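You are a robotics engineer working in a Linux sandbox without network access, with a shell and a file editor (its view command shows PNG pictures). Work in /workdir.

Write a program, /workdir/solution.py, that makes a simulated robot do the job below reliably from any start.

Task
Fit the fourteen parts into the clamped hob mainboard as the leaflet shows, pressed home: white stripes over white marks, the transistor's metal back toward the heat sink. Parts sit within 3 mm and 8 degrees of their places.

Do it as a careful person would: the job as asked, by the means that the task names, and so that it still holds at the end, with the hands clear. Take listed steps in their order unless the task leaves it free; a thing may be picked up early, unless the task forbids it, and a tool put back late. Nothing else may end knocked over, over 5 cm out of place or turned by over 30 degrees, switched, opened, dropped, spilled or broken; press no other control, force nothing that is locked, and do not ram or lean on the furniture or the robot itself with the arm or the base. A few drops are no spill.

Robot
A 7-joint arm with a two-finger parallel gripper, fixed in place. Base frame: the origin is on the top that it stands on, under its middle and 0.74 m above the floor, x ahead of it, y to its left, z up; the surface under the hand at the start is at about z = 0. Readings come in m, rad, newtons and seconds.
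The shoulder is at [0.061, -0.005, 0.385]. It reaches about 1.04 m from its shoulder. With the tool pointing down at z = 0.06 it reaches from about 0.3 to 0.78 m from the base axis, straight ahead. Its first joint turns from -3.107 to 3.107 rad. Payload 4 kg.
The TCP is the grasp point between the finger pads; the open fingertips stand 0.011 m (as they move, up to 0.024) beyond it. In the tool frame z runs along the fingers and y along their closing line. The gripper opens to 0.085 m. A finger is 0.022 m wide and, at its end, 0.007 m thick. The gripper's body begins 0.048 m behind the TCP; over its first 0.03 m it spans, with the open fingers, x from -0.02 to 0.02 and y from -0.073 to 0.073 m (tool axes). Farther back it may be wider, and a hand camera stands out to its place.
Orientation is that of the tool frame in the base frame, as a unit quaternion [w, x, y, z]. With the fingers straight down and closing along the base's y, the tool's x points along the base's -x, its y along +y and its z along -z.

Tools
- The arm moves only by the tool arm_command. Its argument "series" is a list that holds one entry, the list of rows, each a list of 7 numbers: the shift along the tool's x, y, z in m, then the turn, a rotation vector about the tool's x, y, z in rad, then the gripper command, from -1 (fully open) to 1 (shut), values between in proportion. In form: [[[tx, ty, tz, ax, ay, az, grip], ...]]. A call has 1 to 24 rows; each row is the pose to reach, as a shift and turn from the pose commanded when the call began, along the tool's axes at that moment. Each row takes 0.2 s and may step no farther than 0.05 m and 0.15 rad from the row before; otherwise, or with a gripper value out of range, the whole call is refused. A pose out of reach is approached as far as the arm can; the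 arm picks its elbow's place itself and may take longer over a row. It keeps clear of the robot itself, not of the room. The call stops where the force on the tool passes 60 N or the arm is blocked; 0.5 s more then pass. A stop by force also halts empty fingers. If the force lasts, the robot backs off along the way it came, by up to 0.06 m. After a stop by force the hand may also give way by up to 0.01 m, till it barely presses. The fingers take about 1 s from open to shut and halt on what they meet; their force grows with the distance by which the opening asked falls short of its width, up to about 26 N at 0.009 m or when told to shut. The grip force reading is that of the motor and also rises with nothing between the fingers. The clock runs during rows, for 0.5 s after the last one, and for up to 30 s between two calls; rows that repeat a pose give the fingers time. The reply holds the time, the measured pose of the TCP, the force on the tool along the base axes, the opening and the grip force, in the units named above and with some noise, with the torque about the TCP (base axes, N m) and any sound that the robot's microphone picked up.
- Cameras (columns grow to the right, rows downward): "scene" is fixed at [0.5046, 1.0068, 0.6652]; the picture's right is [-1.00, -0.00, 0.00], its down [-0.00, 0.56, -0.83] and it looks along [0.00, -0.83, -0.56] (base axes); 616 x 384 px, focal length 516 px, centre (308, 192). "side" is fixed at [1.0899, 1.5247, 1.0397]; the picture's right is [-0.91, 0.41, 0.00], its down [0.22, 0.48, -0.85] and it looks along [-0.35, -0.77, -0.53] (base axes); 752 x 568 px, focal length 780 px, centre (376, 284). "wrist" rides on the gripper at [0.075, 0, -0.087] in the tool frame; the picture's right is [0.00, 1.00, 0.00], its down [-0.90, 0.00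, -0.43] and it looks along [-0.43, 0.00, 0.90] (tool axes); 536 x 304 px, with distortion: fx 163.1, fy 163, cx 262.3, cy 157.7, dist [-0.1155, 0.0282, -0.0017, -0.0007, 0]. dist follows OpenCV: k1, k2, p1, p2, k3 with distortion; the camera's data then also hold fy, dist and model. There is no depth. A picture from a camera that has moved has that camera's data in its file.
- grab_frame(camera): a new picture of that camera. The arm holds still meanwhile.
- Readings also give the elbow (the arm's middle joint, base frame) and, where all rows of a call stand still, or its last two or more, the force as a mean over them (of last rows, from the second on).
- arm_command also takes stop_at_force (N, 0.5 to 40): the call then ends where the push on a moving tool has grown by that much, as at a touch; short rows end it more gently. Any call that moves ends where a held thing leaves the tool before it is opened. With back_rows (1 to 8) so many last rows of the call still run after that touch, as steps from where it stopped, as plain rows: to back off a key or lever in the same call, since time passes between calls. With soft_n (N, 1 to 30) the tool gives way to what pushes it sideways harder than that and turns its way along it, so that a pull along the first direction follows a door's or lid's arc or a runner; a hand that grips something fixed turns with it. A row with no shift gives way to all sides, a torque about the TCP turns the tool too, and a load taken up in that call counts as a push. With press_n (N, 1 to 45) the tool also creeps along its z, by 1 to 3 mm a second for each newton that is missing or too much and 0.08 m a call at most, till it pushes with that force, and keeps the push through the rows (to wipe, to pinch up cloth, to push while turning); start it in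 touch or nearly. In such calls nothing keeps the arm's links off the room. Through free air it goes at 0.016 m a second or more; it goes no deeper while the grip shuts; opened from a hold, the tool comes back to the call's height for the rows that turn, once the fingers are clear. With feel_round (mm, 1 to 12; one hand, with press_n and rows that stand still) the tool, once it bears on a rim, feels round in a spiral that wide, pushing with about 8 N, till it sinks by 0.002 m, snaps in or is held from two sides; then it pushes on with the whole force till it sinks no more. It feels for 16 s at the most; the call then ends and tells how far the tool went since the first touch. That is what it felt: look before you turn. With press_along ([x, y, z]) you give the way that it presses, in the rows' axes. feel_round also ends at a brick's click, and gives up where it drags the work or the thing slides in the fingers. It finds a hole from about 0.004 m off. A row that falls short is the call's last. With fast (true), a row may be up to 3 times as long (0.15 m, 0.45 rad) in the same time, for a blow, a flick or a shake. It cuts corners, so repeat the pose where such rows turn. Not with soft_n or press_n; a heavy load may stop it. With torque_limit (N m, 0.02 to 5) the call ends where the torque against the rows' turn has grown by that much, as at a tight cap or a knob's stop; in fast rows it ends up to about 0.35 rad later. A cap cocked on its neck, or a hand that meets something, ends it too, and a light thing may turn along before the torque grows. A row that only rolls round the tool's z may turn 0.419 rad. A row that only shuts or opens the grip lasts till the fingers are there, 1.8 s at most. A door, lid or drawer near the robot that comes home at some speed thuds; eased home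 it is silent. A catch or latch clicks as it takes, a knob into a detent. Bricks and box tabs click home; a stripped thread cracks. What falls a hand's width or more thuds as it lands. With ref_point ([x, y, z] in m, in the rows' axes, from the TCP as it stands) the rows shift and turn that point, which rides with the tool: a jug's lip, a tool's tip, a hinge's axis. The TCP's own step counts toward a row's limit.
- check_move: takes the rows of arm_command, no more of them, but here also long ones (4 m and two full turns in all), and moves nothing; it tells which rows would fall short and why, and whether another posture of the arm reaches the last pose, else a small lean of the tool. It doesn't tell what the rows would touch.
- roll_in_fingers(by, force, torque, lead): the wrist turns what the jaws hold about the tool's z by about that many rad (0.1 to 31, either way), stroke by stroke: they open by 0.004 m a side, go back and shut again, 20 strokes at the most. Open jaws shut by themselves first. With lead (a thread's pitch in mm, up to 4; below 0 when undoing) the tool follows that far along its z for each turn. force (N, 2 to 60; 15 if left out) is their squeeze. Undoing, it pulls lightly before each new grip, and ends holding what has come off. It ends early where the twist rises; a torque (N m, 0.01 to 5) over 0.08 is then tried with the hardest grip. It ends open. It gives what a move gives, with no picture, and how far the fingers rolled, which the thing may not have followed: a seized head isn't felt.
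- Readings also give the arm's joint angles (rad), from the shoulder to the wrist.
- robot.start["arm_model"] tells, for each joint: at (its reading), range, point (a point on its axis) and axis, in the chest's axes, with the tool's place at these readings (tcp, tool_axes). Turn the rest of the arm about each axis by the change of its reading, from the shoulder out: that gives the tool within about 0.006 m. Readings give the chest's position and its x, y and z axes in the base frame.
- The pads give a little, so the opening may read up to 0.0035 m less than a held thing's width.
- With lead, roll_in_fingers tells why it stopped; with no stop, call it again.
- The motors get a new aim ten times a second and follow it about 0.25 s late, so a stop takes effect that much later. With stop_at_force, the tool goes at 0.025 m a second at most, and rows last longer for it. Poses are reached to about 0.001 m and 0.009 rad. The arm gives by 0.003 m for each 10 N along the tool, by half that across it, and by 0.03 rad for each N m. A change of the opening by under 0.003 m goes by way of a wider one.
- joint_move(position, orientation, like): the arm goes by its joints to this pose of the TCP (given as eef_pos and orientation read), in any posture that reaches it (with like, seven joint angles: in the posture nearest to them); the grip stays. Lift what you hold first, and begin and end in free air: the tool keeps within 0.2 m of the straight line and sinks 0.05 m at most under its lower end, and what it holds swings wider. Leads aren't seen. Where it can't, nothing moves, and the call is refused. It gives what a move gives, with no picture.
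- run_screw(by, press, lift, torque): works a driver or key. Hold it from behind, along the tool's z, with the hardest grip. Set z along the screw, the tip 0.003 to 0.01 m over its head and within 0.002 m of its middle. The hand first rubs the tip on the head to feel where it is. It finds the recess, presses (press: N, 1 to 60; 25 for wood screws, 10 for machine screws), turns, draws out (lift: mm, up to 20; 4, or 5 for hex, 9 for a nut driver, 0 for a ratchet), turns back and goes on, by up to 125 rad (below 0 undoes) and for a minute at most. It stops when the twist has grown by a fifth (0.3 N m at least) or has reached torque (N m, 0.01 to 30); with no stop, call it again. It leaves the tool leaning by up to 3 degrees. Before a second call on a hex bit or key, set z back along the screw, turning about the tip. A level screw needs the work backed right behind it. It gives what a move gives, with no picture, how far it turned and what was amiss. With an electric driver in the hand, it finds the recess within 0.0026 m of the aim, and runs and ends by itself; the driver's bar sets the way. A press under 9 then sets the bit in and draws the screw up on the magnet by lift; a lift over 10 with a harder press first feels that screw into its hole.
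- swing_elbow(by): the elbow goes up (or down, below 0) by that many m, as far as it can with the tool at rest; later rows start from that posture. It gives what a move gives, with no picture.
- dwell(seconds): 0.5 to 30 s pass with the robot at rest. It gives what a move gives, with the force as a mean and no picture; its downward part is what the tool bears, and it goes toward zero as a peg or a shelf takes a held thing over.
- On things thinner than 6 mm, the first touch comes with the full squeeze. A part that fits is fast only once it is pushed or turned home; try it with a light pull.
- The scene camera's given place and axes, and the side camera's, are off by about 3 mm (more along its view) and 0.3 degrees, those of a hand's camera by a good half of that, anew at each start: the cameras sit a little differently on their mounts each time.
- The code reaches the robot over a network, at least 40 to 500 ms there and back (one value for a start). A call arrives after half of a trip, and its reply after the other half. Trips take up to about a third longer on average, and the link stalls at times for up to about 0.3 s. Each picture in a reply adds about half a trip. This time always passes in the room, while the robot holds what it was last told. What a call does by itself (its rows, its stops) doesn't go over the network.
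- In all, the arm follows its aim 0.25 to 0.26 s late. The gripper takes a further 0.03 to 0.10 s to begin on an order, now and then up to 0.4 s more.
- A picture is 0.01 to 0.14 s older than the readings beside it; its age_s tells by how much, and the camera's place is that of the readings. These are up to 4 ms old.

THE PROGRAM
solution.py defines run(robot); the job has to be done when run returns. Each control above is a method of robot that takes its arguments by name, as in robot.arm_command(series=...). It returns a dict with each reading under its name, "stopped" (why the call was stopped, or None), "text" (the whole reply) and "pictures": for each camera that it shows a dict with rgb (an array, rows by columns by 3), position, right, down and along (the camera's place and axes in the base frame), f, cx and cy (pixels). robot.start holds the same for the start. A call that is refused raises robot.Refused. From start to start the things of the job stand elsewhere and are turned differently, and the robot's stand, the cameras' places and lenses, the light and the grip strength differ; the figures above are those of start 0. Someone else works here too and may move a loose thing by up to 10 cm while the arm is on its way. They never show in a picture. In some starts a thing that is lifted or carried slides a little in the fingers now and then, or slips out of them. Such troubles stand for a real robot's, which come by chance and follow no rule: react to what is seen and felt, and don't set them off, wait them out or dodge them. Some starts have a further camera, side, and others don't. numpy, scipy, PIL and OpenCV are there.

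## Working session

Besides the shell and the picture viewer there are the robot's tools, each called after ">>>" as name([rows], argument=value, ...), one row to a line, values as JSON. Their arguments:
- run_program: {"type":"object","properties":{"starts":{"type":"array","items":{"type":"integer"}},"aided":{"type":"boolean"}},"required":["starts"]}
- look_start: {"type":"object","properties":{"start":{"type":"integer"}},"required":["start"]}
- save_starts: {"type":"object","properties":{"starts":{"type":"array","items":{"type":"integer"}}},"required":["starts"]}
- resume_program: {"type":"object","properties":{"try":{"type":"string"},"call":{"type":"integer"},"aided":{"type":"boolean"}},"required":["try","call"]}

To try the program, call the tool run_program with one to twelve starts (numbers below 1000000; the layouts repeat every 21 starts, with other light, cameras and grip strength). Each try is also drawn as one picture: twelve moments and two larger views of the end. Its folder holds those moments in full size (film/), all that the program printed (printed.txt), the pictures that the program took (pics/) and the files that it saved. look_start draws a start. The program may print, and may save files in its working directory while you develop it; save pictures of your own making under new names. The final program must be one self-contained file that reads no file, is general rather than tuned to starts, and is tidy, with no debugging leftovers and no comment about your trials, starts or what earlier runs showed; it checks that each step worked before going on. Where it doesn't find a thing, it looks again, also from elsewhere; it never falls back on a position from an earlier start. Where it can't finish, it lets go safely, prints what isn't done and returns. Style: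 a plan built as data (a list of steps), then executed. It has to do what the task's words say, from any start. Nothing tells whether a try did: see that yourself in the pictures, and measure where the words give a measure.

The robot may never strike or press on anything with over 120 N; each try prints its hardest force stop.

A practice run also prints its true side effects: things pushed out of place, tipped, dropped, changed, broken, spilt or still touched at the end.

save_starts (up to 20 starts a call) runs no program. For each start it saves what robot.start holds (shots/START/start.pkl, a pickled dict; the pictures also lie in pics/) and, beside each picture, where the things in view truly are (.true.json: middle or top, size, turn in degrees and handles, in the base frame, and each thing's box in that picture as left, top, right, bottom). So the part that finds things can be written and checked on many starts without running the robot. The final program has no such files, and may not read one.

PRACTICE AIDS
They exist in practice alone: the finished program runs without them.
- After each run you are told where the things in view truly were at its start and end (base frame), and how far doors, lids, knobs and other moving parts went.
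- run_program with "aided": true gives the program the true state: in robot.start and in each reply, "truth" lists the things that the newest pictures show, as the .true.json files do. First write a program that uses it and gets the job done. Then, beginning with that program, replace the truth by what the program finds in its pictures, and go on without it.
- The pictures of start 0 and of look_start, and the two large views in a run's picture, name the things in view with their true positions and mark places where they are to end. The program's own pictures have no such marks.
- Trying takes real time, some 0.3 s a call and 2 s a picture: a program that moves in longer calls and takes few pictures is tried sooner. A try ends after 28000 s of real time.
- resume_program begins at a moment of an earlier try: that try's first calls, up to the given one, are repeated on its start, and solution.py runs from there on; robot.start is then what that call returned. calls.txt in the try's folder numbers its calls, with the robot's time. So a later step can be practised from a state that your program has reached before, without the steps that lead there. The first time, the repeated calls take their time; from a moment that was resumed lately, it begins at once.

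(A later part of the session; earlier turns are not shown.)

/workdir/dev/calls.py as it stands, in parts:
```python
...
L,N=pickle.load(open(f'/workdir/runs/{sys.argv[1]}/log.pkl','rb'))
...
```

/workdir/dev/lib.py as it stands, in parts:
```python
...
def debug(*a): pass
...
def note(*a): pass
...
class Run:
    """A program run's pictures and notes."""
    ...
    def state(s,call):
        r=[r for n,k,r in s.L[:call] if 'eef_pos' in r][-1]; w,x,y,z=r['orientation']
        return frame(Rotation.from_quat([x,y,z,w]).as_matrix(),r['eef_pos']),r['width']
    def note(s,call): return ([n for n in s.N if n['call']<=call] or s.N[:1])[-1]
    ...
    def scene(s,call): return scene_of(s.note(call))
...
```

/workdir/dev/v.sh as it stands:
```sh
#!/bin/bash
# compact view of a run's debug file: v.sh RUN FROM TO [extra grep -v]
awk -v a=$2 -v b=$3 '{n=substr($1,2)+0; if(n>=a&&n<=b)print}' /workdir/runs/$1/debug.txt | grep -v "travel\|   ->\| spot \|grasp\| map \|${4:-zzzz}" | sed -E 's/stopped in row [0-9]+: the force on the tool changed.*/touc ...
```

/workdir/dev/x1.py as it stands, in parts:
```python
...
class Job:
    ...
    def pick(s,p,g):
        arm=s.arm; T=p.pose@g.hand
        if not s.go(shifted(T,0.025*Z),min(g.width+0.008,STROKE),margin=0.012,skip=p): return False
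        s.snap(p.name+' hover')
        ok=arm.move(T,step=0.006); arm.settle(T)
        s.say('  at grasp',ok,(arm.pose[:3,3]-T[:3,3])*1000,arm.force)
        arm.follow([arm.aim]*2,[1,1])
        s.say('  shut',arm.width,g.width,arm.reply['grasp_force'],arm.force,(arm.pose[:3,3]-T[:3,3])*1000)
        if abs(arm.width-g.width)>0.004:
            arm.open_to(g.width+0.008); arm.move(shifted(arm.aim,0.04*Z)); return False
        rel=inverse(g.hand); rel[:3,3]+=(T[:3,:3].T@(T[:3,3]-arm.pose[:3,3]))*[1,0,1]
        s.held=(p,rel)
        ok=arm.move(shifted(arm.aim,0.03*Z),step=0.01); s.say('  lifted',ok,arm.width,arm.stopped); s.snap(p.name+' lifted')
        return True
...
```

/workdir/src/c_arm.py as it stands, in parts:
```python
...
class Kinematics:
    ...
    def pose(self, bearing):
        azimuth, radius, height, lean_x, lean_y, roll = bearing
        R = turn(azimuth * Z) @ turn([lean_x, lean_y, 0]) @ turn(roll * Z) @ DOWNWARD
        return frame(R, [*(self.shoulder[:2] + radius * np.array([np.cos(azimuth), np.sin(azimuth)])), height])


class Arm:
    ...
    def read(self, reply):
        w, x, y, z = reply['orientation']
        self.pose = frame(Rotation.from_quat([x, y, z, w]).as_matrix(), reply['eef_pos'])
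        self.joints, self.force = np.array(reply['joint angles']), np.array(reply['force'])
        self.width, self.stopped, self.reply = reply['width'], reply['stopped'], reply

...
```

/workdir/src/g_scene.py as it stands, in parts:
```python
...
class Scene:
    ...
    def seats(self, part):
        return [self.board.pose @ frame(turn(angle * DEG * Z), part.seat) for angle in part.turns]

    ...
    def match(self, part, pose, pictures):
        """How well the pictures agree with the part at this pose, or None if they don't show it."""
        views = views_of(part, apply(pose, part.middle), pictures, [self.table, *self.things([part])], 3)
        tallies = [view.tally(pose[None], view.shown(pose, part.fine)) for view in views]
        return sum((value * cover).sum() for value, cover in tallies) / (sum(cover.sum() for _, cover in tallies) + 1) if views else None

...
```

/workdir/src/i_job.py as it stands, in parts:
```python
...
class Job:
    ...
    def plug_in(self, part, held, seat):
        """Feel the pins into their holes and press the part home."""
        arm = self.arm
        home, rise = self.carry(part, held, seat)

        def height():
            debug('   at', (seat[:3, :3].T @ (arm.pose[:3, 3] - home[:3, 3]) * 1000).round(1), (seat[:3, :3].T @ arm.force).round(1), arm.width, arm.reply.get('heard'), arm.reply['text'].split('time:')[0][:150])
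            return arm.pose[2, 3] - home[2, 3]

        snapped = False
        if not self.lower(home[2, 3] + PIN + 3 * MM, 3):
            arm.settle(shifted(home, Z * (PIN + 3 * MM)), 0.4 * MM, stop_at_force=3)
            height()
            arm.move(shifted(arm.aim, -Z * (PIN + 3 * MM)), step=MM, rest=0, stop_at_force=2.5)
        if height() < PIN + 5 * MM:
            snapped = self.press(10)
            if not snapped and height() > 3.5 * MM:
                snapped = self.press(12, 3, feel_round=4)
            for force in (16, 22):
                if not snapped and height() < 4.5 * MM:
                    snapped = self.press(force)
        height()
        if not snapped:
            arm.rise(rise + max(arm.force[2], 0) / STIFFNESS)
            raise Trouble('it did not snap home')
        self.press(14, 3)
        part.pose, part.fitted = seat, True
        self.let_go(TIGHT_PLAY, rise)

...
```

```bash
cd /workdir && cat dev/calls.py; cat > dev/raw.py <<'E'
exec(open('/workdir/dev/lib.py').read())
R=Run(sys.argv[1]); a,b=int(sys.argv[2]),int(sys.argv[3]); B=R.note(b)['board'][:3,:3]
ref=np.array([r for n,k,r in R.L[:int(sys.argv[4])] if 'eef_pos' in r][-1]['eef_pos']); off=np.array(eval(sys.argv[5])) if len(sys.argv)>5 else 0
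for i in range(a,b+1):
    n,k,r=R.L[i-1]
    if 'eef_pos' in r:
        s=k.get('series',[[[0]*7]])[0]; T=R.state(i)[0]
        print(i,len(s),(B.T@T[:3,:3]@np.array(s[-1][:3])*1000).round(1),'->',(B.T@(r['eef_pos']-ref)*1000+off).round(1),'F',(B.T@r['force']).round(1),'M',(B.T@r['wrist_torque']).round(2),round(r['width']*1000,1),r.get('heard') or '',(r['stopped'] or '')[:40])
E
python3 dev/raw.py 012_start9 158 193 163 "[0.3,-0.2,5.0]"
```

```text
import sys,pickle,numpy as np
np.set_printoptions(precision=1,suppress=True,linewidth=200)
L,N=pickle.load(open(f'/workdir/runs/{sys.argv[1]}/log.pkl','rb'))
for i in range(int(sys.argv[2]),int(sys.argv[3])+1):
    n,k,r=L[i-1]
    if n=='arm_command':
        rows=np.array(k['series'][0]); o={a:b for a,b in k.items() if a not in('series','press_along')}
        print(i,len(rows),'rows last',rows[-1,:3]*1000,'rot %.2f'%np.linalg.norm(rows[-1,3:6]),'open',np.unique((1-rows[:,6])*42.5,return_counts=True),o,'->',np.array(r['eef_pos'])*1000,'w %.1f'%(r['width']*1000),r['force'],r.get('heard') or '',(r['stopped'] or '')[:70],'REACH' if 'out of reach' in r['text'] else '')
    else: print(i,n,k if n!='joint_move' else '',r.get('joint angles',''))
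158 3 [0. 0. 0.] -> [-0.3 -0.1  5.5] F [ 0.1 -0.7  5.1] M [ 0.06 -0.01  0.07] 35.8  
159 2 [-0. -0.  4.] -> [ 0.8 -1.1  8.5] F [-0.1 -0.1 -0.6] M [-0.02  0.01 -0.02] 35.8  
160 2 [-0.4  0.2  0.1] -> [-0.5 -1.   8.2] F [-0.6 -1.1  0.4] M [-0.02  0.01 -0.02] 35.8  
161 2 [ 0.9  0.1 -1.1] -> [ 0.4 -0.1  7.4] F [0.3 2.2 0.4] M [ 0.09 -0.01  0.02] 35.8  
162 2 [-0.  0. -3.] -> [ 0.3 -0.2  5.1] F [1.1 3.3 4.8] M [ 0.13 -0.01  0.09] 35.8  
163 3 [0. 0. 0.] -> [ 0.3 -0.2  5. ] F [-0.4  3.   4.2] M [0.17 0.   0.05] 35.8  
164 2 [-0. -0.  4.] -> [ 0.4 -0.2  6.7] F [0.1 2.8 0.1] M [ 0.06 -0.01  0.01] 35.8  
165 2 [-0.  -1.5  1.9] -> [ 0.4 -2.1  9.7] F [-0.5  0.1  0. ] M [ 0.01 -0.01  0.  ] 35.8  
166 2 [ 0.1  0.5 -2.6] -> [ 0.5 -0.7  6.7] F [-1.2  3.   0.5] M [0.09 0.01 0.06] 35.8  
167 2 [-0.   0.  -2.3] -> [ 0.5 -0.8  5.6] F [-0.3  3.3  2.7] M [ 0.11 -0.01  0.06] 35.8  
168 3 [0. 0. 0.] -> [ 0.5 -0.8  5.6] F [-1.1  2.8  2.1] M [0.12 0.04 0.09] 35.8  
169 2 [-0. -0.  4.] -> [ 1.  -2.   8.9] F [-0.4  0.6  0.3] M [ 0.   -0.04 -0.03] 35.8  
170 2 [-0.6 -0.3 -0.3] -> [ 1.  -1.9  9. ] F [0.8 0.  0.1] M [-0.    0.01  0.  ] 35.8  
171 2 [-0.6 -0.4 -1.9] -> [ 0.2 -0.6  6.9] F [ 0.9  3.2 -0.1] M [ 0.06 -0.02  0.03] 35.8  
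172 2 [-0.   0.  -2.6] -> [-0.5 -0.6  5.7] F [0.2 4.  3.9] M [ 0.21 -0.03  0.07] 35.8  
173 3 [0. 0. 0.] -> [-0.5 -0.6  5.7] F [0.8 2.8 3.8] M [ 0.23 -0.07  0.03] 35.8  
174 2 [ 0. -0.  4.] -> [-0.5 -0.8  7.9] F [-0.3  2.3  0.1] M [0.06 0.01 0.06] 35.8  
175 2 [1.  1.2 0.7] -> [ 0.2 -1.4  8.7] F [ 0.3 -0.4 -0.3] M [-0.02 -0.01  0.  ] 35.8  
176 2 [ 0.3  1.9 -1.6] -> [ 0.5 -0.3  7.6] F [-0.1 -1.9 -0.7] M [-0.06  0.01  0.  ] 35.8  
177 2 [-0.   0.  -3.1] -> [ 1.  -0.2  5.7] F [ 0.7 -4.1  3.7] M [-0.06 -0.    0.07] 35.8  
178 3 [0. 0. 0.] -> [ 1.  -0.2  5.7] F [ 0.3 -3.7  4.4] M [-0.08  0.01  0.08] 35.8  
179 2 [-0. -0.  4.] -> [1.1 1.2 8.4] F [-0.1  0.4 -0.2] M [ 0.03  0.01 -0.01] 35.8  
180 2 [-0.7 -0.   0.2] -> [-0.1  1.1  8.1] F [ 0.2 -0.4  0.3] M [0.01 0.01 0.01] 35.8  
181 2 [ 0.6  0.1 -1. ] -> [ 0.7 -0.1  7.1] F [-1.3 -2.3 -0.2] M [-0.08  0.05  0.05] 35.8  
182 2 [-0.   0.  -2.7] -> [0.9 0.2 5.8] F [-0.1 -3.3  2.3] M [-0.09  0.03  0.08] 35.8  
183 3 [0. 0. 0.] -> [0.9 0.2 5.8] F [-0.3 -4.   1.5] M [-0.06  0.04  0.02] 35.8  
184 2 [ 0. -0.  4.] -> [-0.1  1.   8.7] F [-0.1  0.8 -0.9] M [ 0.   -0.03 -0.02] 35.8  
185 2 [ 0.5  0.8 -0.1] -> [1.1 1.9 8.7] F [-0.9  0.6 -0.8] M [ 0.01 -0.03  0.02] 35.8  
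186 2 [-0.7 -0.  -1.6] -> [0.5 2.3 6.8] F [-0.1  0.2 -0.2] M [-0.01  0.01  0.  ] 35.8  
187 2 [-0.   0.  -2.4] -> [0.4 1.7 6.1] F [ 0.2 -0.8  3.1] M [ 0.03 -0.04 -0.01] 35.8  
188 3 [0. 0. 0.] -> [0.4 1.7 6.1] F [ 0.6 -0.5  2.6] M [ 0.04 -0.04  0.  ] 35.8  
189 2 [ 0. -0.  4.] -> [0.2 1.9 9.3] F [-0.3 -0.   0.1] M [0.03 0.   0.01] 35.8  
190 2 [ 0.3 -2.  -0.7] -> [ 1.5 -0.1  8.5] F [ 0.7 -0.7 -0.2] M [ 0.01 -0.03  0.01] 35.8  
191 2 [-1.1 -0.1 -1.4] -> [ 0.2 -0.3  7.5] F [ 0.8 -1.1 -1. ] M [-0.02 -0.04  0.  ] 35.8  
192 2 [-0.   0.  -3.1] -> [-0.4 -0.1  5.6] F [ 0.6 -0.5  4.4] M [ 0.01 -0.02  0.03] 35.8  
193 3 [0. 0. 0.] -> [-0.4 -0.1  5.6] F [ 1.1 -0.1  3.6] M [ 0.03 -0.01  0.07] 35.8  
```

```bash
cd /workdir && cat > dev/presses.py <<'E'
exec(open('/workdir/dev/lib.py').read())
import re
for name in sys.argv[1:]:
    R=Run(name); part=None; out=[]
    for l in open(f'/workdir/runs/{name}/debug.txt'):
        m=re.match(r'#(\d+) move (.*?) (plug_in|set_down|clip_in) (\S+) (\S+)',l)
        if m:
            if out: print(*out)
            part=m[2]; out=[name[4:],part[:7],'h',m[5]] if m[3]=='plug_in' else []
        m=re.match(r'#(\d+)    at \[(.*?)\]',l)
        if m and out:
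            i=int(m[1]); n,k,r=R.L[i-1]; S=R.scene(i); p=[p for p in S.parts if p.name==part][0]; B=S.board.pose[:3,:3]; seat=S.seats(p)[0][:3,3]
            M=np.array(r['wrist_torque'])+np.cross(np.array(r['eef_pos'])-seat,r['force']); at=np.array(m[2].split(),float)
            if 'press_n' in k or at[2]<8.3:
                out.append('| #%d %s%s h%.1f'%(i,k.get('press_n','t'),'f' if 'feel_round' in k else '',at[2])+(' SNAP' if r.get('heard') else ' (%.1f,%.1f) F%s M%s'%(*at[:2],(B.T@r['force']).round().astype(int).tolist(),(B.T@M*100).round().astype(int).tolist()) if 'press_n' in k else '').replace(', ',','))
    if out: print(*out)
E
python3 dev/presses.py 011_start0 011_start12 011_start4 | cut -c1-260
```

```text
start0 heat si h 3.6 | #75 t h7.5 | #76 10 h5.4 (0.1,0.3) F[2,-4,9] M[4,-3,18] | #77 12f h0.1 SNAP
start0 transis h 2.2 | #147 t h5.4 | #148 10 h-0.2 SNAP
start0 rectifi h 2.4 | #175 t h7.2 | #176 10 h4.9 (-1.2,-0.1) F[4,-2,9] M[1,2,-1] | #177 12f h0.1 SNAP
start0 black c h 3.3
start0 black c h 3.3 | #253 t h6.8 | #254 10 h4.5 (0.9,0.6) F[2,-2,9] M[0,7,30] | #255 12f h-0.4 SNAP
start0 ring ch h 2.6 | #290 t h4.4 | #291 10 h-0.8 SNAP
start0 transfo h 4.2 | #323 t h7.5 | #324 10 h0.0 SNAP
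start0 grey ca h 3.4 | #358 t h6.9 | #359 10 h-0.0 SNAP
start0 control h 4.0 | #390 t h5.3 | #391 10 h4.7 (-1.2,0.3) F[3,-1,10] M[0,6,-8] | #392 12f h-0.5 SNAP
start0 relay h 2.9
start0 relay h 1.2 | #488 t h5.2 | #489 10 h-0.0 SNAP
start0 yellow  h 2.6 | #554 t h6.6 | #555 10 h1.0 SNAP
start0 buzzer h 0.9 | #668 t h4.4 | #669 10 h3.9 (0.7,1.0) F[0,-1,9] M[-1,-2,5] | #670 12f h2.4 (-0.3,-0.7) F[4,1,8] M[0,-2,-2] | #671 16 h2.2 (-1.3,-0.7) F[4,2,16] M[1,-4,3] | #672 22 h1.6 (-1.7,-0.7) F[4,1,22] M[-2,1,1]
start0 buzzer h 0.9 | #709 t h4.3 | #710 10 h3.9 (0.6,-0.6) F[1,-1,10] M[1,-3,11] | #711 12f h-0.3 SNAP
start0 purple  h 1.1 | #771 t h6.7 | #772 10 h6.6 (-0.7,1.2) F[2,0,10] M[-2,6,-8] | #773 12f h-0.9 (-2.6,1.7) F[4,-2,6] M[-2,-2,-5] | #774 16 h-2.5 (-3.6,5.9) F[6,4,16] M[11,4,-19] | #775 22 h-2.9 (-3.9,5.8) F[5,3,20] M[17,3,-21]
start0 purple  h 1.1
start0 blue ca h 1.8
start0 blue ca h 1.6
start0 blue ca h 1.8
start0 blue ca h 1.6
start0 blue ca h 1.6
start0 blue ca h 1.6
start0 blue ca h 1.6
start0 blue ca h 1.6
start0 blue ca h 1.8
start12 heat si h 4.3 | #71 t h6.9 | #72 10 h4.8 (0.1,-0.1) F[1,-3,8] M[1,13,-7] | #73 12f h0.2 SNAP
start12 transis h 0.8
start12 transis h 0.7
start12 transis h 0.4
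start12 transis h 0.7
start12 transis h 0.4
start12 transis h 0.7
start12 transis h 0.4
start12 transis h 0.7
start12 transis h 0.7
start12 rectifi h 3.4
start12 ring ch h 1.1 | #1027 t h6.1 | #1028 10 h5.8 (-1.6,0.1) F[1,-1,10] M[-1,-3,-1] | #1029 12f h0.4 (2.0,-0.0) F[0,0,0] M[1,-1,-3] | #1030 16 h-10.7 (1.2,0.9) F[0,-4,14] M[-11,-16,0] | #1031 22 h-10.7 (1.2,0.8) F[1,-4,22] M[-34,-22,-2]
start12 ring ch h 4.1 | #1105 10 h9.3 (-0.3,-0.1) F[0,-2,10] M[3,-5,1] | #1106 12f h3.2 (0.3,1.6) F[4,-12,8] M[2,-7,8] | #1107 16 h2.7 SNAP
start12 transfo h 4.2 | #1144 t h7.0 | #1145 10 h0.4 SNAP
start12 grey ca h 2.4 | #1208 t h4.9 | #1209 10 h-1.3 SNAP
start12 control h 4.3 | #1239 t h5.6 | #1240 10 h4.0 (-0.4,0.8) F[2,1,8] M[-2,-3,5] | #1241 12f h-0.5 SNAP
start12 relay h 2.1
start12 relay h 1.2
start12 relay h 0.8 | #1354 t h4.9 | #1355 10 h3.3 (0.0,2.8) F[1,1,11] M[-3,-5,3] | #1355 10 h3.3 (0.0,2.8) F[1,1,11] M[-3,-5,3] | #1356 16 h1.4 (0.2,3.7) F[2,2,16] M[40,-4,-10] | #1357 22 h1.3 (0.1,3.6) F[3,2,21] M[62,-12,-12]
start12 relay h 0.4
start12 relay h 2.1 | #1444 t h4.4 | #1445 10 h-1.0 SNAP
start12 yellow  h 2.5 | #1506 t h4.4 | #1507 10 h3.8 (-0.2,0.5) F[0,0,9] M[-4,0,18] | #1508 12f h-1.5 SNAP
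start12 buzzer h 1.2 | #1814 t h4.3 | #1815 10 h-1.0 SNAP
start12 purple  h 1.1 | #2013 t h5.9 | #2014 10 h5.6 (0.3,1.0) F[2,0,9] M[0,2,-6] | #2015 12f h-1.7 (4.1,0.4) F[-1,2,9] M[-2,-2,-7] | #2016 16 h-2.5 (3.2,0.3) F[-2,2,15] M[-7,-4,-5] | #2017 22 h-6.8 SNAP
start12 blue ca h 1.4 | #2135 t h5.1 | #2136 10 h4.6 (0.8,0.3) F[1,0,8] M[0,2,-2] | #2137 12f h-0.8 (3.8,0.3) F[-1,1,8] M[0,2,1] | #2138 16 h-1.6 (4.1,0.5) F[-1,2,16] M[2,1,3] | #2139 22 h-4.0 (5.9,0.9) F[1,2,20] M[8,-4,20]
start12 blue ca h 1.0
start12 blue ca h 2.0
start12 blue ca h 2.3 | #2350 t h4.6 | #2351 10 h4.1 (-0.9,-0.1) F[-1,0,9] M[-3,-2,3] | #2352 12f h-1.6 SNAP
start4 heat si h 4.3
start4 heat si h 4.3
start4 heat si h 4.2 | #291 t h5.0 | #292 10 h0.0 SNAP
start4 transis h 3.5 | #392 t h7.7 | #393 10 h0.2 SNAP
start4 rectifi h 2.4 | #429 t h7.4 | #430 10 h0.9 SNAP
start4 transfo h 4.1 | #950 t h7.1 | #951 10 h0.2 SNAP
start4 grey ca h 2.1
start4 grey ca h 2.1
start4 grey ca h 2.1
start4 grey ca h 2.1
start4 grey ca h 2.1
start4 grey ca h 2.1
start4 grey ca h 2.1
start4 control h 4.0 | #1266 t h5.1 | #1267 10 h-0.4 SNAP
start4 relay h 2.9
start4 relay h 2.9
start4 relay h 2.9
start4 relay h 2.9
start4 relay h 2.9
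start4 relay h 2.9
start4 relay h 2.9
start4 relay h 2.9
start4 relay h 2.9
start4 buzzer h 0.9 | #1997 t h6.7 | #1998 10 h4.8 (-0.1,0.7) F[0,0,8] M[-1,-4,11] | #1999 12f h-0.3 SNAP
start4 purple  h 1.6 | #2101 t h7.0 | #2102 10 h6.9 (-0.4,0.4) F[-1,0,10] M[-3,4,-1] | #2103 12f h0.8 (-2.3,5.2) F[-3,-2,8] M[1,-3,5] | #2104 16 h0.1 (-3.1,5.5) F[-5,-1,15] M[5,-14,-2] | #2105 22 h-2.1 (-5.0,6.5) F[-7,0,20] M[13,-3,1]
start4 purple  h 1.6
start4 purple  h 1.4 | #2275 t h6.3 | #2276 10 h4.9 (-1.2,-0.3) F[0,0,9] M[0,4,6] | #2277 12f h1.0 (-4.5,-0.1) F[0,3,8] M[-4,3,9] | #2278 16 h0.9 (-4.7,-0.0) F[-1,0,16] M[2,-2,11] | #2279 22 h-1.2 (-6.8,0.9) F[-3,0,20] M[-2,-4,8]
start4 purple  h 1.6 | #2310 t h6.7 | #2311 10 h4.4 (-1.0,0.2) F[-1,-1,11] M[0,4,-4] | #2312 12f h-1.9 (-2.4,1.2) F[1,-1,8] M[-2,5,-7] | #2313 16 h-2.0 (-2.4,1.2) F[-1,-2,15] M[-1,15,-6] | #2314 22 h-2.1 (-2.5,1.2) F[-1,-2,23] M[-7,32,-1]
start4 purple  h 1.6 | #2352 t h8.0 | #2353 t h6.4 | #2354 10 h4.4 (0.3,-0.0) F[-2,0,8] M[0,-10,-13] | #2355 12f h-2.1 SNAP
start4 blue ca h 2.2 | #2425 t h6.4 | #2426 10 h4.4 (-1.2,-0.5) F[-1,-4,10] M[-5,4,-2] | #2427 12f h4.8 (-1.2,0.3) F[-1,-2,8] M[2,-2,-2] | #2427 12f h4.8 (-1.2,0.3) F[-1,-2,8] M[2,-2,-2] | #2427 12f h4.8 (-1.2,0.3) F[-1,-2,8] M[2,-2,-2]
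start4 blue ca h 2.2 | #2470 t h5.2 | #2471 10 h4.7 (-0.2,0.8) F[-1,1,10] M[3,-3,-1] | #2472 12f h4.9 (-1.8,1.6) F[0,-1,2] M[1,2,-2] | #2472 12f h4.9 (-1.8,1.6) F[0,-1,2] M[1,2,-2] | #2472 12f h4.9 (-1.8,1.6) F[0,-1,2] M[1,2,-2]
start4 blue ca h 2.2 | #2509 t h6.6 | #2510 10 h4.5 (-0.5,-0.8) F[0,-3,10] M[-3,1,2] | #2511 12f h4.6 (-0.2,-1.0) F[-2,0,8] M[5,0,1] | #2511 12f h4.6 (-0.2,-1.0) F[-2,0,8] M[5,0,1] | #2511 12f h4.6 (-0.2,-1.0) F[-2,0,8] M[5,0,1]
start4 blue ca h 2.2 | #2552 t h6.8 | #2553 10 h4.6 (-0.1,-1.0) F[0,-3,10] M[-2,1,2] | #2554 12f h4.0 (1.1,-1.0) F[-8,-10,9] M[0,4,0] | #2555 16 h3.8 (1.3,-0.8) F[-8,-11,16] M[-3,1,-2] | #2556 22 h3.7 (1.3,-0.7) F[-8,-12,22] M[-2,-2,-5]
start4 blue ca h 2.2 | #2595 t h5.1 | #2596 10 h4.4 (0.0,-0.8) F[1,-1,11] M[-4,8,1] | #2597 12f h4.8 (-1.0,-0.3) F[3,5,7] M[3,2,-3] | #2597 12f h4.8 (-1.0,-0.3) F[3,5,7] M[3,2,-3] | #2597 12f h4.8 (-1.0,-0.3) F[3,5,7] M[3,2,-3]
start4 blue ca h 2.2 | #2639 t h7.5 | #2640 10 h6.6 (-0.5,0.7) F[-1,2,10] M[5,-3,-2] | #2641 12f h6.2 (1.6,-0.2) F[-1,3,7] M[-8,1,-1] | #2641 12f h6.2 (1.6,-0.2) F[-1,3,7] M[-8,1,-1] | #2641 12f h6.2 (1.6,-0.2) F[-1,3,7] M[-8,1,-1]
start4 blue ca h 2.2 | #2700 t h7.2 | #2701 10 h7.0 (-0.0,-0.1) F[-1,-1,10] M[0,0,-10] | #2702 12f h6.2 (-0.2,0.3) F[-1,-1,0] M[3,0,-10] | #2702 12f h6.2 (-0.2,0.3) F[-1,-1,0] M[3,0,-10] | #2702 12f h6.2 (-0.2,0.3) F[-1,-1,0] M[3,0,-10]
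start4 blue ca h 2.2 | #2747 t h5.1 | #2748 10 h4.6 (-0.3,0.4) F[0,-1,10] M[-3,-2,2] | #2749 12f h2.7 (-1.9,-0.2) F[-1,1,8] M[2,0,4] | #2750 16 h2.4 (-1.9,-0.2) F[-1,1,16] M[-1,4,-1] | #2751 22 h1.9 (-1.2,-0.5) F[1,0,21] M[-4,8,0]
start4 blue ca h 2.2 | #2803 t h6.9 | #2804 10 h5.3 (-0.2,-0.9) F[-1,-2,9] M[-3,5,-1] | #2805 12f h5.4 (-2.7,7.6) F[-1,0,8] M[10,3,0] | #2805 12f h5.4 (-2.7,7.6) F[-1,0,8] M[10,3,0] | #2805 12f h5.4 (-2.7,7.6) F[-1,0,8] M[10,3,0]
```

```bash
cd /workdir && dev/v.sh 012_start0 48 400 | grep "poke\|held\|grab\|push\|end\|foam" | cut -c1-110 | awk 'NR<200' | grep -v foam | head -80; python3 dev/raw.py 012_start9 232 243 242 "[0.3,-0.9,5.7]"
```

```text
#58 grab relay 2.995 [[-1,0,0],[0,-0.64,-0.77]]
#63 descend 20.370 [ 0.1 0.7 21.1] 0.002 True
#64 descend 3 [-0.2 0.2 2.1] 0.002 True
#65 descend 0 [0. 0.2 0.1] 0.002 True
#70 held truth ([0.506,0.096,0.041],45,0) model [0.505 0.095 0.041]
#71 descend 12 [-0.6 0.3 11.3] 0.003 True
#72 descend 9 [0.4 0.4 9.4] 0.003 True
#73 descend 7.5 [0.3 0.4 7.2] 0.003 True
#78 poke (0,0) [-0.5 0. 6.7] [-0.7 -0. 6.2] [0.6 2.5 2.8] None
#83 poke (0.7,0) [ 0.4 -0.1 7. ] [0.5 0.2 5.1] [-0.7 -0.4 3.5] None
#88 poke (1.4,0) [1. 0.2 7.3] [1.6 0.2 5.7] [0. 1.1 3.4] None
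#93 poke (2.1,0) [ 2.1 -0.3 7.5] [ 2.4 -0.1 6.3] [-0.2 0.3 2.8] None
#98 poke (-0.7,0) [-0.4 0.1 6.7] [-0.2 0.2 5.5] [-0. 0.6 3. ] None
#103 poke (-1.4,0) [-1.5 0.1 6.4] [-1.5 0.2 6.1] [-0.4 0.6 4.4] None
#108 poke (-2.1,0) [-2.3 -0.2 7.2] [-2. -0.5 6.2] [-0.1 0.6 4. ] None
#113 poke (0,0) [-0.1 0.4 8.1] [1.1 0. 5.3] [-0.8 2.7 5.2] None
#118 poke (0,0.7) [-0.3 0.3 7.2] [-0.2 -0.1 5.7] [-0.2 1. 4. ] None
#123 poke (0,1.4) [0.5 1. 7.2] [0.7 1. 5.5] [ 0. -0.1 2.3] None
#128 poke (0,2.1) [-0.8 1.9 7.4] [0.3 2. 4.9] [-0.4 0.4 4.6] None
#133 poke (0,-0.7) [-0.4 -1.5 7. ] [ 0.2 -1.6 6.1] [0.2 0.3 2.4] None
#138 poke (0,-1.4) [-0.7 -2.2 6.5] [-0.7 -1.9 5.7] [ 0.7 -0.3 3.2] None
#143 poke (0,-2.1) [ 0.1 -2. 7.2] [ 0.3 -2.2 6.1] [0.3 0.7 2.5] None
#148 poke (0,0) [0.3 0.9 6.9] [0.7 0.7 5.6] [ 0.3 -0.3 2.7] None
#150 held truth ([0.506,0.096,0.033],45,3) model [0.505 0.095 0.033]
#156 descend 10 [ 0. 0.7 10.2] 0.004 True
#157 descend 7.5 [0.5 0.4 7.4] 0.005 True
#185 grab relay 3.123 [[-1,0,0],[0,-0.56,-0.83]]
#188 descend 20.961 [-0.2 -0.1 20.5] 0.006 True
#189 descend 3 [-0.1 0.6 3.8] 0.006 True
#190 descend 0 [ 0.2 -0.2 0.5] 0.006 True
#195 descend 12 [ 0.4 0.1 12. ] 0.002 True
#196 descend 9 [-0.7 0.5 8.5] 0.002 True
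#197 descend 7.5 [ 0.6 -0.9 8.6] 0.002 True
#198 push [ 0.6 -0.1 7.4] [-0.8 -0.8 -0.6] None
#199 push [-0.2 -0.1 6.7] [ 0.1 -3. 0.4] None
#200 push [-0.2 0.1 5.6] [-0.2 -0.9 1.3] None
#201 push [-0.1 0. 5.4] [ 0.6 -0.8 3.2] None
#202 push [ 0.1 -0. 5. ] [-0.6 -1.6 4.9] None
#203 push [ 0.5 -0.1 4.3] [-1.6 -0.4 4. ] None
#204 push [ 0.5 -0.1 3.9] [-0.3 -0.1 3.7] None
#205 push [ 0.7 -0. 3.1] [-1.3 -0.2 6.1] None
#206 push [ 0.7 -0. 2.8] [ 0. -0.6 6.3] None
#207 push [ 1.1 -0.1 0.2] [-0.4 0.3 5.8] snap
#211 end ([0.506,0.097,0.025],-135,1)
#225 descend 13.060 [ 0.4 -0.7 13.5] 0.005 True
#226 descend 3 [0.2 0.2 3. ] 0.005 True
#227 descend 0 [-0.8 0.5 1. ] 0.005 True
#228 descend 0 [ 0. 0.1 -0.3] 0.005 True
#232 descend 2 [0. 0.2 1.9] 0.004 True
#244 grab purple can 1.894 [[-0.97,-0.26,0],[0.17,-0.62,-0.77]]
#248 descend 16.302 [ 0.7 -0.4 16.6] 0.003 True
#249 descend 3 [-0.2 -0.8 2.2] 0.001 True
#250 descend 0 [-0.2 0.9 0.1] 0.001 True
#251 descend 0 [-0.1 -0.4 -0.1] 0.001 True
#256 held truth ([0.463,0.054,0.044],-120,1) model [0.463 0.054 0.044]
#257 descend 12 [ 0.8 -0.3 11.7] 0.002 True
#258 descend 9 [-0.8 0.7 9. ] 0.002 True
#259 descend 7.5 [-0.1 0.4 7.4] 0.002 True
#264 poke (0,0) [ 0.6 -0.7 7.3] [ 0.4 -0.4 7.1] [ 1.3 -0.4 6.8] None
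#269 poke (0.7,0) [ 0.6 -0.3 7.4] [ 0.5 -0.4 7.4] [ 1.8 -1.1 9.7] None
#274 poke (1.4,0) [ 1.9 -0.6 5.8] [ 1.8 -0.4 5.5] [-0. -0.2 2.6] None
#279 poke (2.1,0) [1.5 0.7 6.6] [1.3 0.4 5.4] [-1.4 0.1 2.6] None
#284 poke (-0.7,0) [-0.9 -0.1 7.2] [-0.9 -0.1 7.2] [ 0.9 -1.4 7.6] None
#289 poke (-1.4,0) [-2.4 -0.6 7.2] [-1.7 -0.5 5.2] [ 0.3 -0. 2.6] None
#294 poke (-2.1,0) [-1.4 0.4 6.6] [-1.4 0.4 6.6] [0.3 0.2 4.6] None
#299 poke (0,0) [0.2 0.1 7. ] [0.1 0.1 7.1] [ 1.2 -1. 7.2] None
#304 poke (0,0.7) [-0.3 0.2 7. ] [-0.3 0.2 7. ] [ 0.9 -1.2 7. ] None
#309 poke (0,1.4) [0.5 0.9 7.9] [0.4 1.4 5.2] [ 0.3 -0.7 2.8] None
#314 poke (0,2.1) [0.7 2.1 7. ] [0.6 2. 6.3] [ 0.9 -1. 4.5] None
#319 poke (0,-0.7) [ 0.6 -1.5 6.9] [ 0.9 -1.5 5.1] [ 0.3 -0.3 2.3] None
#324 poke (0,-1.4) [ 0. -0.7 5.8] [-0.1 -0.6 5.3] [-0.2 0.1 1.1] None
#329 poke (0,-2.1) [ 0.7 -1.1 5.8] [ 0.6 -1.2 5.4] [-0.3 0.2 0.8] None
#334 poke (0,0) [ 0.8 -0.2 7. ] [ 0.6 -0. 5.2] [ 0.5 -0. 2.8] None
#336 held truth ([0.463,0.054,0.036],-122,6) model [0.463 0.053 0.036]
#339 descend 10 [-0.4 -0.3 10. ] 0.005 True
#340 descend 7.5 [0.1 0. 7.6] 0.004 True
#364 grab purple can 1.826 [[-0.97,0.23,0],[0.16,0.69,-0.71]]
#368 descend 16.303 [ 0.2 -0. 16.6] 0.006 True
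#369 descend 3 [-1.5 1.1 3.3] 0.006 True
#370 descend 0 [ 0.9 -0.4 -0.3] 0.006 True
232 3 [-1.1 -0.3 -5.8] -> [ 0.9 -2.  12.1] F [-0.6  0.1 -0.1] M [0.01 0.   0.03] 35.9  
233 2 [-0.2 -0.1 -2.9] -> [ 0.7 -2.7  8.4] F [ 0.3 -0.4 -0.8] M [-0.01 -0.01 -0.04] 35.9  
234 2 [ 0.   0.6 -0.7] -> [ 0.7 -1.   8.2] F [-0.   0.4  0.1] M [-0.03  0.01  0.12] 35.9  stopped in row 2: the force on the tool 
235 2 [-0. -0. -1.] -> [ 0.7 -1.   8. ] F [0.3 0.9 2. ] M [-0.04 -0.04  0.07] 35.9  
236 2 [-0. -0. -1.] -> [ 0.4 -1.1  6.8] F [ 0.8 -0.4  3.7] M [-0.07 -0.04  0.08] 35.9  
237 2 [-0. -0. -1.] -> [ 0.2 -1.   6.3] F [-0.4  0.9  5.4] M [-0.06  0.01  0.09] 35.9  
238 2 [-0. -0. -1.] -> [ 0.1 -1.   6.2] F [ 0.7 -0.8  6. ] M [-0.11 -0.04  0.16] 35.9  
239 2 [ 0. -0. -1.] -> [ 0.1 -1.   6.1] F [ 1.6 -0.5  7.4] M [-0.13 -0.07  0.2 ] 35.9  
240 2 [-0. -0. -1.] -> [ 0.  -0.9  5.9] F [ 1.1 -0.1  9.9] M [-0.21 -0.09  0.18] 35.9  
241 2 [ 0. -0. -1.] -> [ 0.  -0.9  5.8] F [ 0.8 -0.3 12. ] M [-0.25 -0.09  0.19] 35.9  
242 2 [ 0. -0. -1.] -> [ 0.3 -0.9  5.7] F [ 1.5 -1.3 14.8] M [-0.29 -0.11  0.19] 35.9  
243 2 [-0.   0.   6.4] -> [ 0.4 -1.2  5.9] F [ 0.3 -1.3  1.6] M [-0.01 -0.06  0.18] 35.9  
```

```bash
cd /workdir && python3 dev/raw.py 012_start0 258 272 264 "[-0.4,0.4,7.1]" | cut -c1-110; python3 dev/raw.py 012_start0 295 309 264 "[-0.4,0.4,7.1]" | cut -c1-110;  dev/v.sh 012_start0 371 400 | grep "push\|end\|held\|desc" | cut -c1-110;  python3 dev/raw.py 012_start0 376 392 378 | cut -c1-110
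```

```text
258 2 [ 0.4 -0.8 -2.7] -> [-0.7 -0.3  9.1] F [-0.3  0.1  0.4] M [0.03 0.01 0.01] 11.8  
259 2 [-0.1  1.  -1.5] -> [-1.   0.4  7.5] F [0.4 0.8 0.8] M [ 0.01 -0.01  0.02] 11.8  
261 2 [0.2 0.3 1.1] -> [-0.5  1.7  8.7] F [0.1 0.  1.2] M [-0.01  0.02  0.  ] 11.8  
262 2 [-0.3 -1.1 -1.6] -> [-0.3 -0.   7.4] F [-0.3  0.4  0.2] M [0.04 0.01 0.01] 11.8  
263 2 [ 0. -0. -3.] -> [-0.4  0.4  7.1] F [1.1 0.9 6.8] M [-0.15 -0.08 -0.03] 11.8  
264 3 [0. 0. 0.] -> [-0.4  0.4  7.1] F [ 2.1 -0.2  7.3] M [-0.11 -0.08 -0.04] 11.8  
265 2 [ 0. -0.  4.] -> [-0.3  0.2  7.2] F [ 0.1 -0.7 -2.1] M [ 0.01  0.04 -0.06] 11.8  
266 2 [0.3 0.5 1.4] -> [-0.3  0.2  9.8] F [ 0.3  0.1 -0.4] M [ 0.02 -0.01 -0.02] 11.8  
267 2 [ 0.3  0.4 -2.7] -> [-0.2  0.5  7.4] F [ 0.6 -0.4  2.4] M [-0.08 -0.03 -0.05] 11.8  
268 2 [ 0.  -0.  -3.1] -> [-0.3  0.5  7.3] F [ 2.8 -0.6  9.8] M [-0.2  -0.08 -0.04] 11.8  
269 3 [0. 0. 0.] -> [-0.3  0.6  7.3] F [ 2.2 -1.6 10.5] M [-0.21 -0.08 -0.03] 11.8  
270 2 [-0. -0.  4.] -> [-0.2  0.3  7.4] F [0.1 0.6 0.3] M [-0.04 -0.02 -0.09] 11.8  
271 2 [0.9 0.4 1.2] -> [0.6 1.2 9.8] F [-0.4 -0.6 -0.4] M [ 0.01  0.03 -0.01] 11.8  
272 2 [ 0.  -0.6 -2.7] -> [1.1 0.  5.9] F [0.6 0.6 0.3] M [0.   0.   0.02] 11.8  
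295 2 [ 0. -0.  4.] -> [-2.2  0.8  6.8] F [ 0.8  2.  -2.5] M [ 0.13  0.01 -0.06] 11.8  
296 2 [ 1.4 -0.3  1.9] -> [-1.5  0.2 10. ] F [-0.1  0.6 -0.6] M [ 0.01 -0.01 -0.04] 11.8  
297 2 [ 0.6  0.5 -2.9] -> [-0.6  0.8  7.1] F [ 0.1 -0.9  0. ] M [-0.04  0.03 -0.09] 11.8  
298 2 [ 0.  -0.  -2.7] -> [-0.8  0.9  7.1] F [ 0.6 -1.3  6.8] M [-0.18 -0.07 -0.1 ] 11.8  
299 3 [0. 0. 0.] -> [-0.8  0.9  7.1] F [ 0.4 -1.8  6.4] M [-0.18 -0.06 -0.02] 11.8  
300 2 [ 0. -0.  4.] -> [-0.7  0.7  7.2] F [-0.4 -0.4 -2.4] M [ 0.03  0.04 -0.05] 11.8  
301 2 [-0.   0.6  1.4] -> [-0.8  1.2  9.9] F [ 0.8 -0.1 -0.9] M [ 0.02 -0.04 -0.02] 11.8  
302 2 [ 0.   0.1 -2.8] -> [-1.   0.9  7.1] F [-0.3 -0.8  0.6] M [-0.06 -0.   -0.07] 11.8  
303 2 [ 0.  -0.  -2.7] -> [-1.1  1.   7. ] F [ 0.9 -1.3  6.2] M [-0.18 -0.08 -0.03] 11.8  
304 3 [0. 0. 0.] -> [-1.2  1.   7. ] F [ 0.5 -0.8  7.2] M [-0.16 -0.06 -0.04] 11.8  
305 2 [ 0. -0.  4.] -> [-1.   0.8  7.2] F [-0.7 -0.1 -1.9] M [ 0.04  0.05 -0.07] 11.8  
306 2 [0.3 1.3 1.4] -> [-1.2  2.5  9.4] F [ 0.6  0.  -0.9] M [-0.01 -0.01  0.02] 11.8  
307 2 [ 0.4 -0.4 -2.3] -> [-0.3  1.5  8. ] F [ 0.1 -0.6 -0.1] M [-0.    0.03  0.02] 11.8  
308 2 [-0.  -0.  -3.6] -> [-0.3  2.1  5.2] F [ 0.4 -0.2  2.6] M [-0.06 -0.05  0.05] 11.8  
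309 3 [0. 0. 0.] -> [-0.4  2.1  5.2] F [ 0.6 -0.8  2.2] M [-0.08  0.01 -0.05] 11.8  
#371 descend 0 [0. 0.7 0.7] 0.006 True
#376 descend 12 [ 0.7 -0.3 12.1] 0.007 True
#377 descend 9 [-0.5 0. 8.7] 0.007 True
#378 descend 7.5 [-0.7 0.1 7.7] 0.007 True
#379 push [ 0.4 -0.4 7.4] [0.5 0.9 3.2] None
#380 push [ 0.4 -0.4 7.3] [0.3 0.1 5.7] None
#381 push [ 0.3 -0.3 7.3] [ 0. -0.8 8.2] None
#382 push [ 0.3 -0.3 7.3] [-0.8 0.2 8.8] None
#383 push [ 0.5 -0.2 6.9] [ 0.7 -0.7 9.5] None
#384 push [ 0.3 -0.3 6.1] [ 0.3 -1.4 10.1] None
#385 push [ 0.3 -0.1 5.2] [ 0.6 -0.3 11.7] None
#386 push [0.4 0.4 5. ] [ 0.1 -0.2 13.6] None
#387 push [0.4 0.4 5. ] [ 0.4 0.1 13.9] None
#388 push [0.4 0.3 5. ] [ 0.6 -0.3 16.1] None
#392 end ([0.463,0.054,0.033],-135,3)
376 3 [-0.3  0.5 -4.9] -> [-0.7  1.3  4.4] F [-0.4  0.6 -0.1] M [ 0.   -0.03 -0.02] 12.3  
377 2 [ 0.3 -0.7 -3.1] -> [-0.1  0.2  1. ] F [ 0.5 -0.1  0.1] M [-0.01 -0.01  0.05] 12.3  
378 2 [-0.3  0.4 -1.2] -> [0. 0. 0.] F [-0.6 -0.3 -0.5] M [-0.02 -0.01 -0.02] 12.3  
379 2 [ 0.  0. -1.] -> [-0.   0.1 -0.4] F [0.5 0.9 3.2] M [ 0.01 -0.01  0.07] 12.3  
380 2 [ 0.  0. -1.] -> [-0.1  0.1 -0.5] F [0.3 0.1 5.7] M [ 0.11 -0.04  0.06] 12.3  
381 2 [-0.  0. -1.] -> [-0.1  0.1 -0.5] F [ 0.  -0.8  8.2] M [0.2  0.03 0.04] 12.3  
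382 2 [-0.  0. -1.] -> [-0.1  0.1 -0.5] F [-0.8  0.2  8.8] M [ 0.18 -0.06  0.05] 12.3  
383 2 [ 0.  0. -1.] -> [ 0.1  0.2 -1. ] F [ 0.7 -0.7  9.5] M [ 0.21 -0.08  0.05] 12.3  
384 2 [-0.  0. -1.] -> [-0.1 -0.  -1.8] F [ 0.3 -1.4 10.1] M [ 0.21 -0.04  0.05] 12.3  
385 2 [-0.  0. -1.] -> [-0.1  0.2 -2.7] F [ 0.6 -0.3 11.7] M [ 0.23 -0.06  0.08] 12.3  
386 2 [ 0.  0. -1.] -> [-0.   0.6 -3. ] F [ 0.1 -0.2 13.6] M [ 0.25 -0.06  0.13] 12.3  
387 2 [ 0.  0. -1.] -> [-0.   0.6 -3. ] F [ 0.4  0.1 13.9] M [ 0.28 -0.09  0.11] 12.3  
388 2 [ 0.  0. -1.] -> [-0.   0.4 -3. ] F [ 0.6 -0.3 16.1] M [ 0.33 -0.11  0.16] 12.3  
389 2 [-0. -0.  7.] -> [ 0.2  1.1 -2.8] F [-0.2  2.2  1.1] M [0.07 0.01 0.13] 12.3  
390 1 [0. 0. 0.] -> [-0.3  0.4 -2.2] F [-0.1 -0.3  1. ] M [ 0.03 -0.01 -0.02] 17.3  
391 3 [ 0.1  0.  16.5] -> [-0.6  1.6 13.5] F [ 0.9 -0.4  0. ] M [-0.01 -0.04  0.  ] 17.3  
```

```bash
cd /workdir && cat > dev/slips.py <<'E'
exec(open('/workdir/dev/lib.py').read())
import re
for d in sorted(glob.glob('/workdir/runs/'+sys.argv[1]+'*')):
    name=d.split('/')[-1]
    if not os.path.exists(d+'/debug.txt') or not os.path.exists(d+'/log.pkl'): continue
    R=Run(name); ev=[]; n=0; last=None
    for l in open(d+'/debug.txt'):
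        m=re.match(r'#(\d+) (?:move|grab) (\S+)',l)
        if m: part=m[2]
        m=re.match(r'#(\d+) shut',l)
        if m: n+=1; last=int(m[1])
        m=re.match(r'#(\d+) .*held thing left',l)
        if m and last:
            i=int(m[1]); r=R.L[i-1][2]; r0=R.L[last-1][2]
            ev.append('%s#%d(+%d,t%.1f,dz%.0f,dxy%.0f,w%.0f/%.0f,f%.0f)'%(part[:5],i,i-last,r['time']-r0['time'],1000*(r['eef_pos'][2]-r0['eef_pos'][2]),1000*np.linalg.norm(np.subtract(r['eef_pos'],r0['eef_pos'])[:2]),r['width']*1000,r0['width']*1000,r0['grasp_force']))
    print(name,'picks',n,*ev)
E
python3 dev/slips.py 01; grep -h "side effect\|slip\|Someone\|someone" runs/011_start12/*.txt | sort | uniq -c | sort -rn | head; ls runs/011_start12
```

```text
010_start0 picks 0
010_start1 picks 0
010_start10 picks 0
010_start15 picks 0
010_start3 picks 0
010_start5 picks 0
010_start7 picks 0
010_start9 picks 0
011_start0 picks 28 relay#422(+39,t100.1,dz300,dxy326,w20/40,f26) relay#422(+39,t100.1,dz300,dxy326,w20/40,f26) relay#422(+39,t100.1,dz300,dxy326,w20/40,f26) fuse#589(+8,t14.8,dz34,dxy484,w0/6,f24) purpl#805(+2,t6.8,dz66,dxy101,w0/12,f26) purpl#805(+2,t6.8,dz66,dxy101,w0/12,f26)
011_start12 picks 64 recti#407(+2,t4.3,dz42,dxy165,w0/30,f32) recti#407(+2,t4.3,dz42,dxy165,w0/30,f32) ring#937(+2,t4.2,dz56,dxy89,w0/33,f32) ring#937(+2,t4.2,dz56,dxy89,w0/33,f32) ring#1034(+18,t46.0,dz48,dxy68,w0/33,f32) ring#1034(+18,t46.0,dz48,dxy68,w0/33,f32) relay#1388(+50,t142.6,dz2,dxy1,w0/19,f32) fuse#1628(+2,t4.6,dz47,dxy131,w0/6,f30) fuse#1628(+2,t4.6,dz47,dxy131,w0/6,f30) purpl#1838(+1,t1.3,dz6,dxy1,w0/10,f32) purpl#1918(+1,t1.4,dz6,dxy2,w0/10,f32) blue#2169(+2,t5.8,dz61,dxy74,w0/15,f32) blue#2169(+2,t5.8,dz61,dxy74,w0/15,f32) blue#2249(+2,t6.6,dz56,dxy79,w0/15,f32) blue#2249(+2,t6.6,dz56,dxy79,w0/15,f32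)
011_start4 picks 60 heat#167(+79,t196.4,dz104,dxy569,w20/80,f40) heat#349(+68,t163.0,dz359,dxy95,w31/80,f39) heat#349(+68,t163.0,dz359,dxy95,w31/80,f39) heat#349(+68,t163.0,dz359,dxy95,w31/80,f39) grey#1139(+2,t2.4,dz19,dxy0,w0/32,f40) grey#1139(+2,t2.4,dz19,dxy0,w0/32,f40) contr#1279(+22,t41.0,dz18,dxy47,w20/40,f38) contr#1279(+22,t41.0,dz18,dxy47,w20/40,f38) contr#1279(+22,t41.0,dz18,dxy47,w20/40,f38) purpl#2133(+2,t5.2,dz36,dxy76,w0/12,f40) purpl#2133(+2,t5.2,dz36,dxy76,w0/12,f40) purpl#2222(+25,t56.7,dz-2,dxy263,w0/13,f40)
012_start0 picks 5
012_start10 picks 4 yello#260(+3,t8.6,dz69,dxy76,w0/27,f30)
012_start9 picks 4 buzze#71(+1,t1.2,dz8,dxy0,w0/13,f32)
      2 ring choke: it slipped out of the fingers; trying again
      2 purple can: it slipped out of the fingers; trying again
      2 blue can: it slipped out of the fingers; trying again
      1 rectifier: it slipped out of the fingers; trying again
      1 fuse: it slipped out of the fingers; trying again
      1 #938 TROUBLE it slipped out of the fingers
      1 #408 TROUBLE it slipped out of the fingers
      1 #2250 TROUBLE it slipped out of the fingers
      1 #2170 TROUBLE it slipped out of the fingers
      1 #1920 TROUBLE it slipped out of the fingers
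calls.txt
debug.txt
film
film.png
log.pkl
pics
printed.txt
solution.py
```

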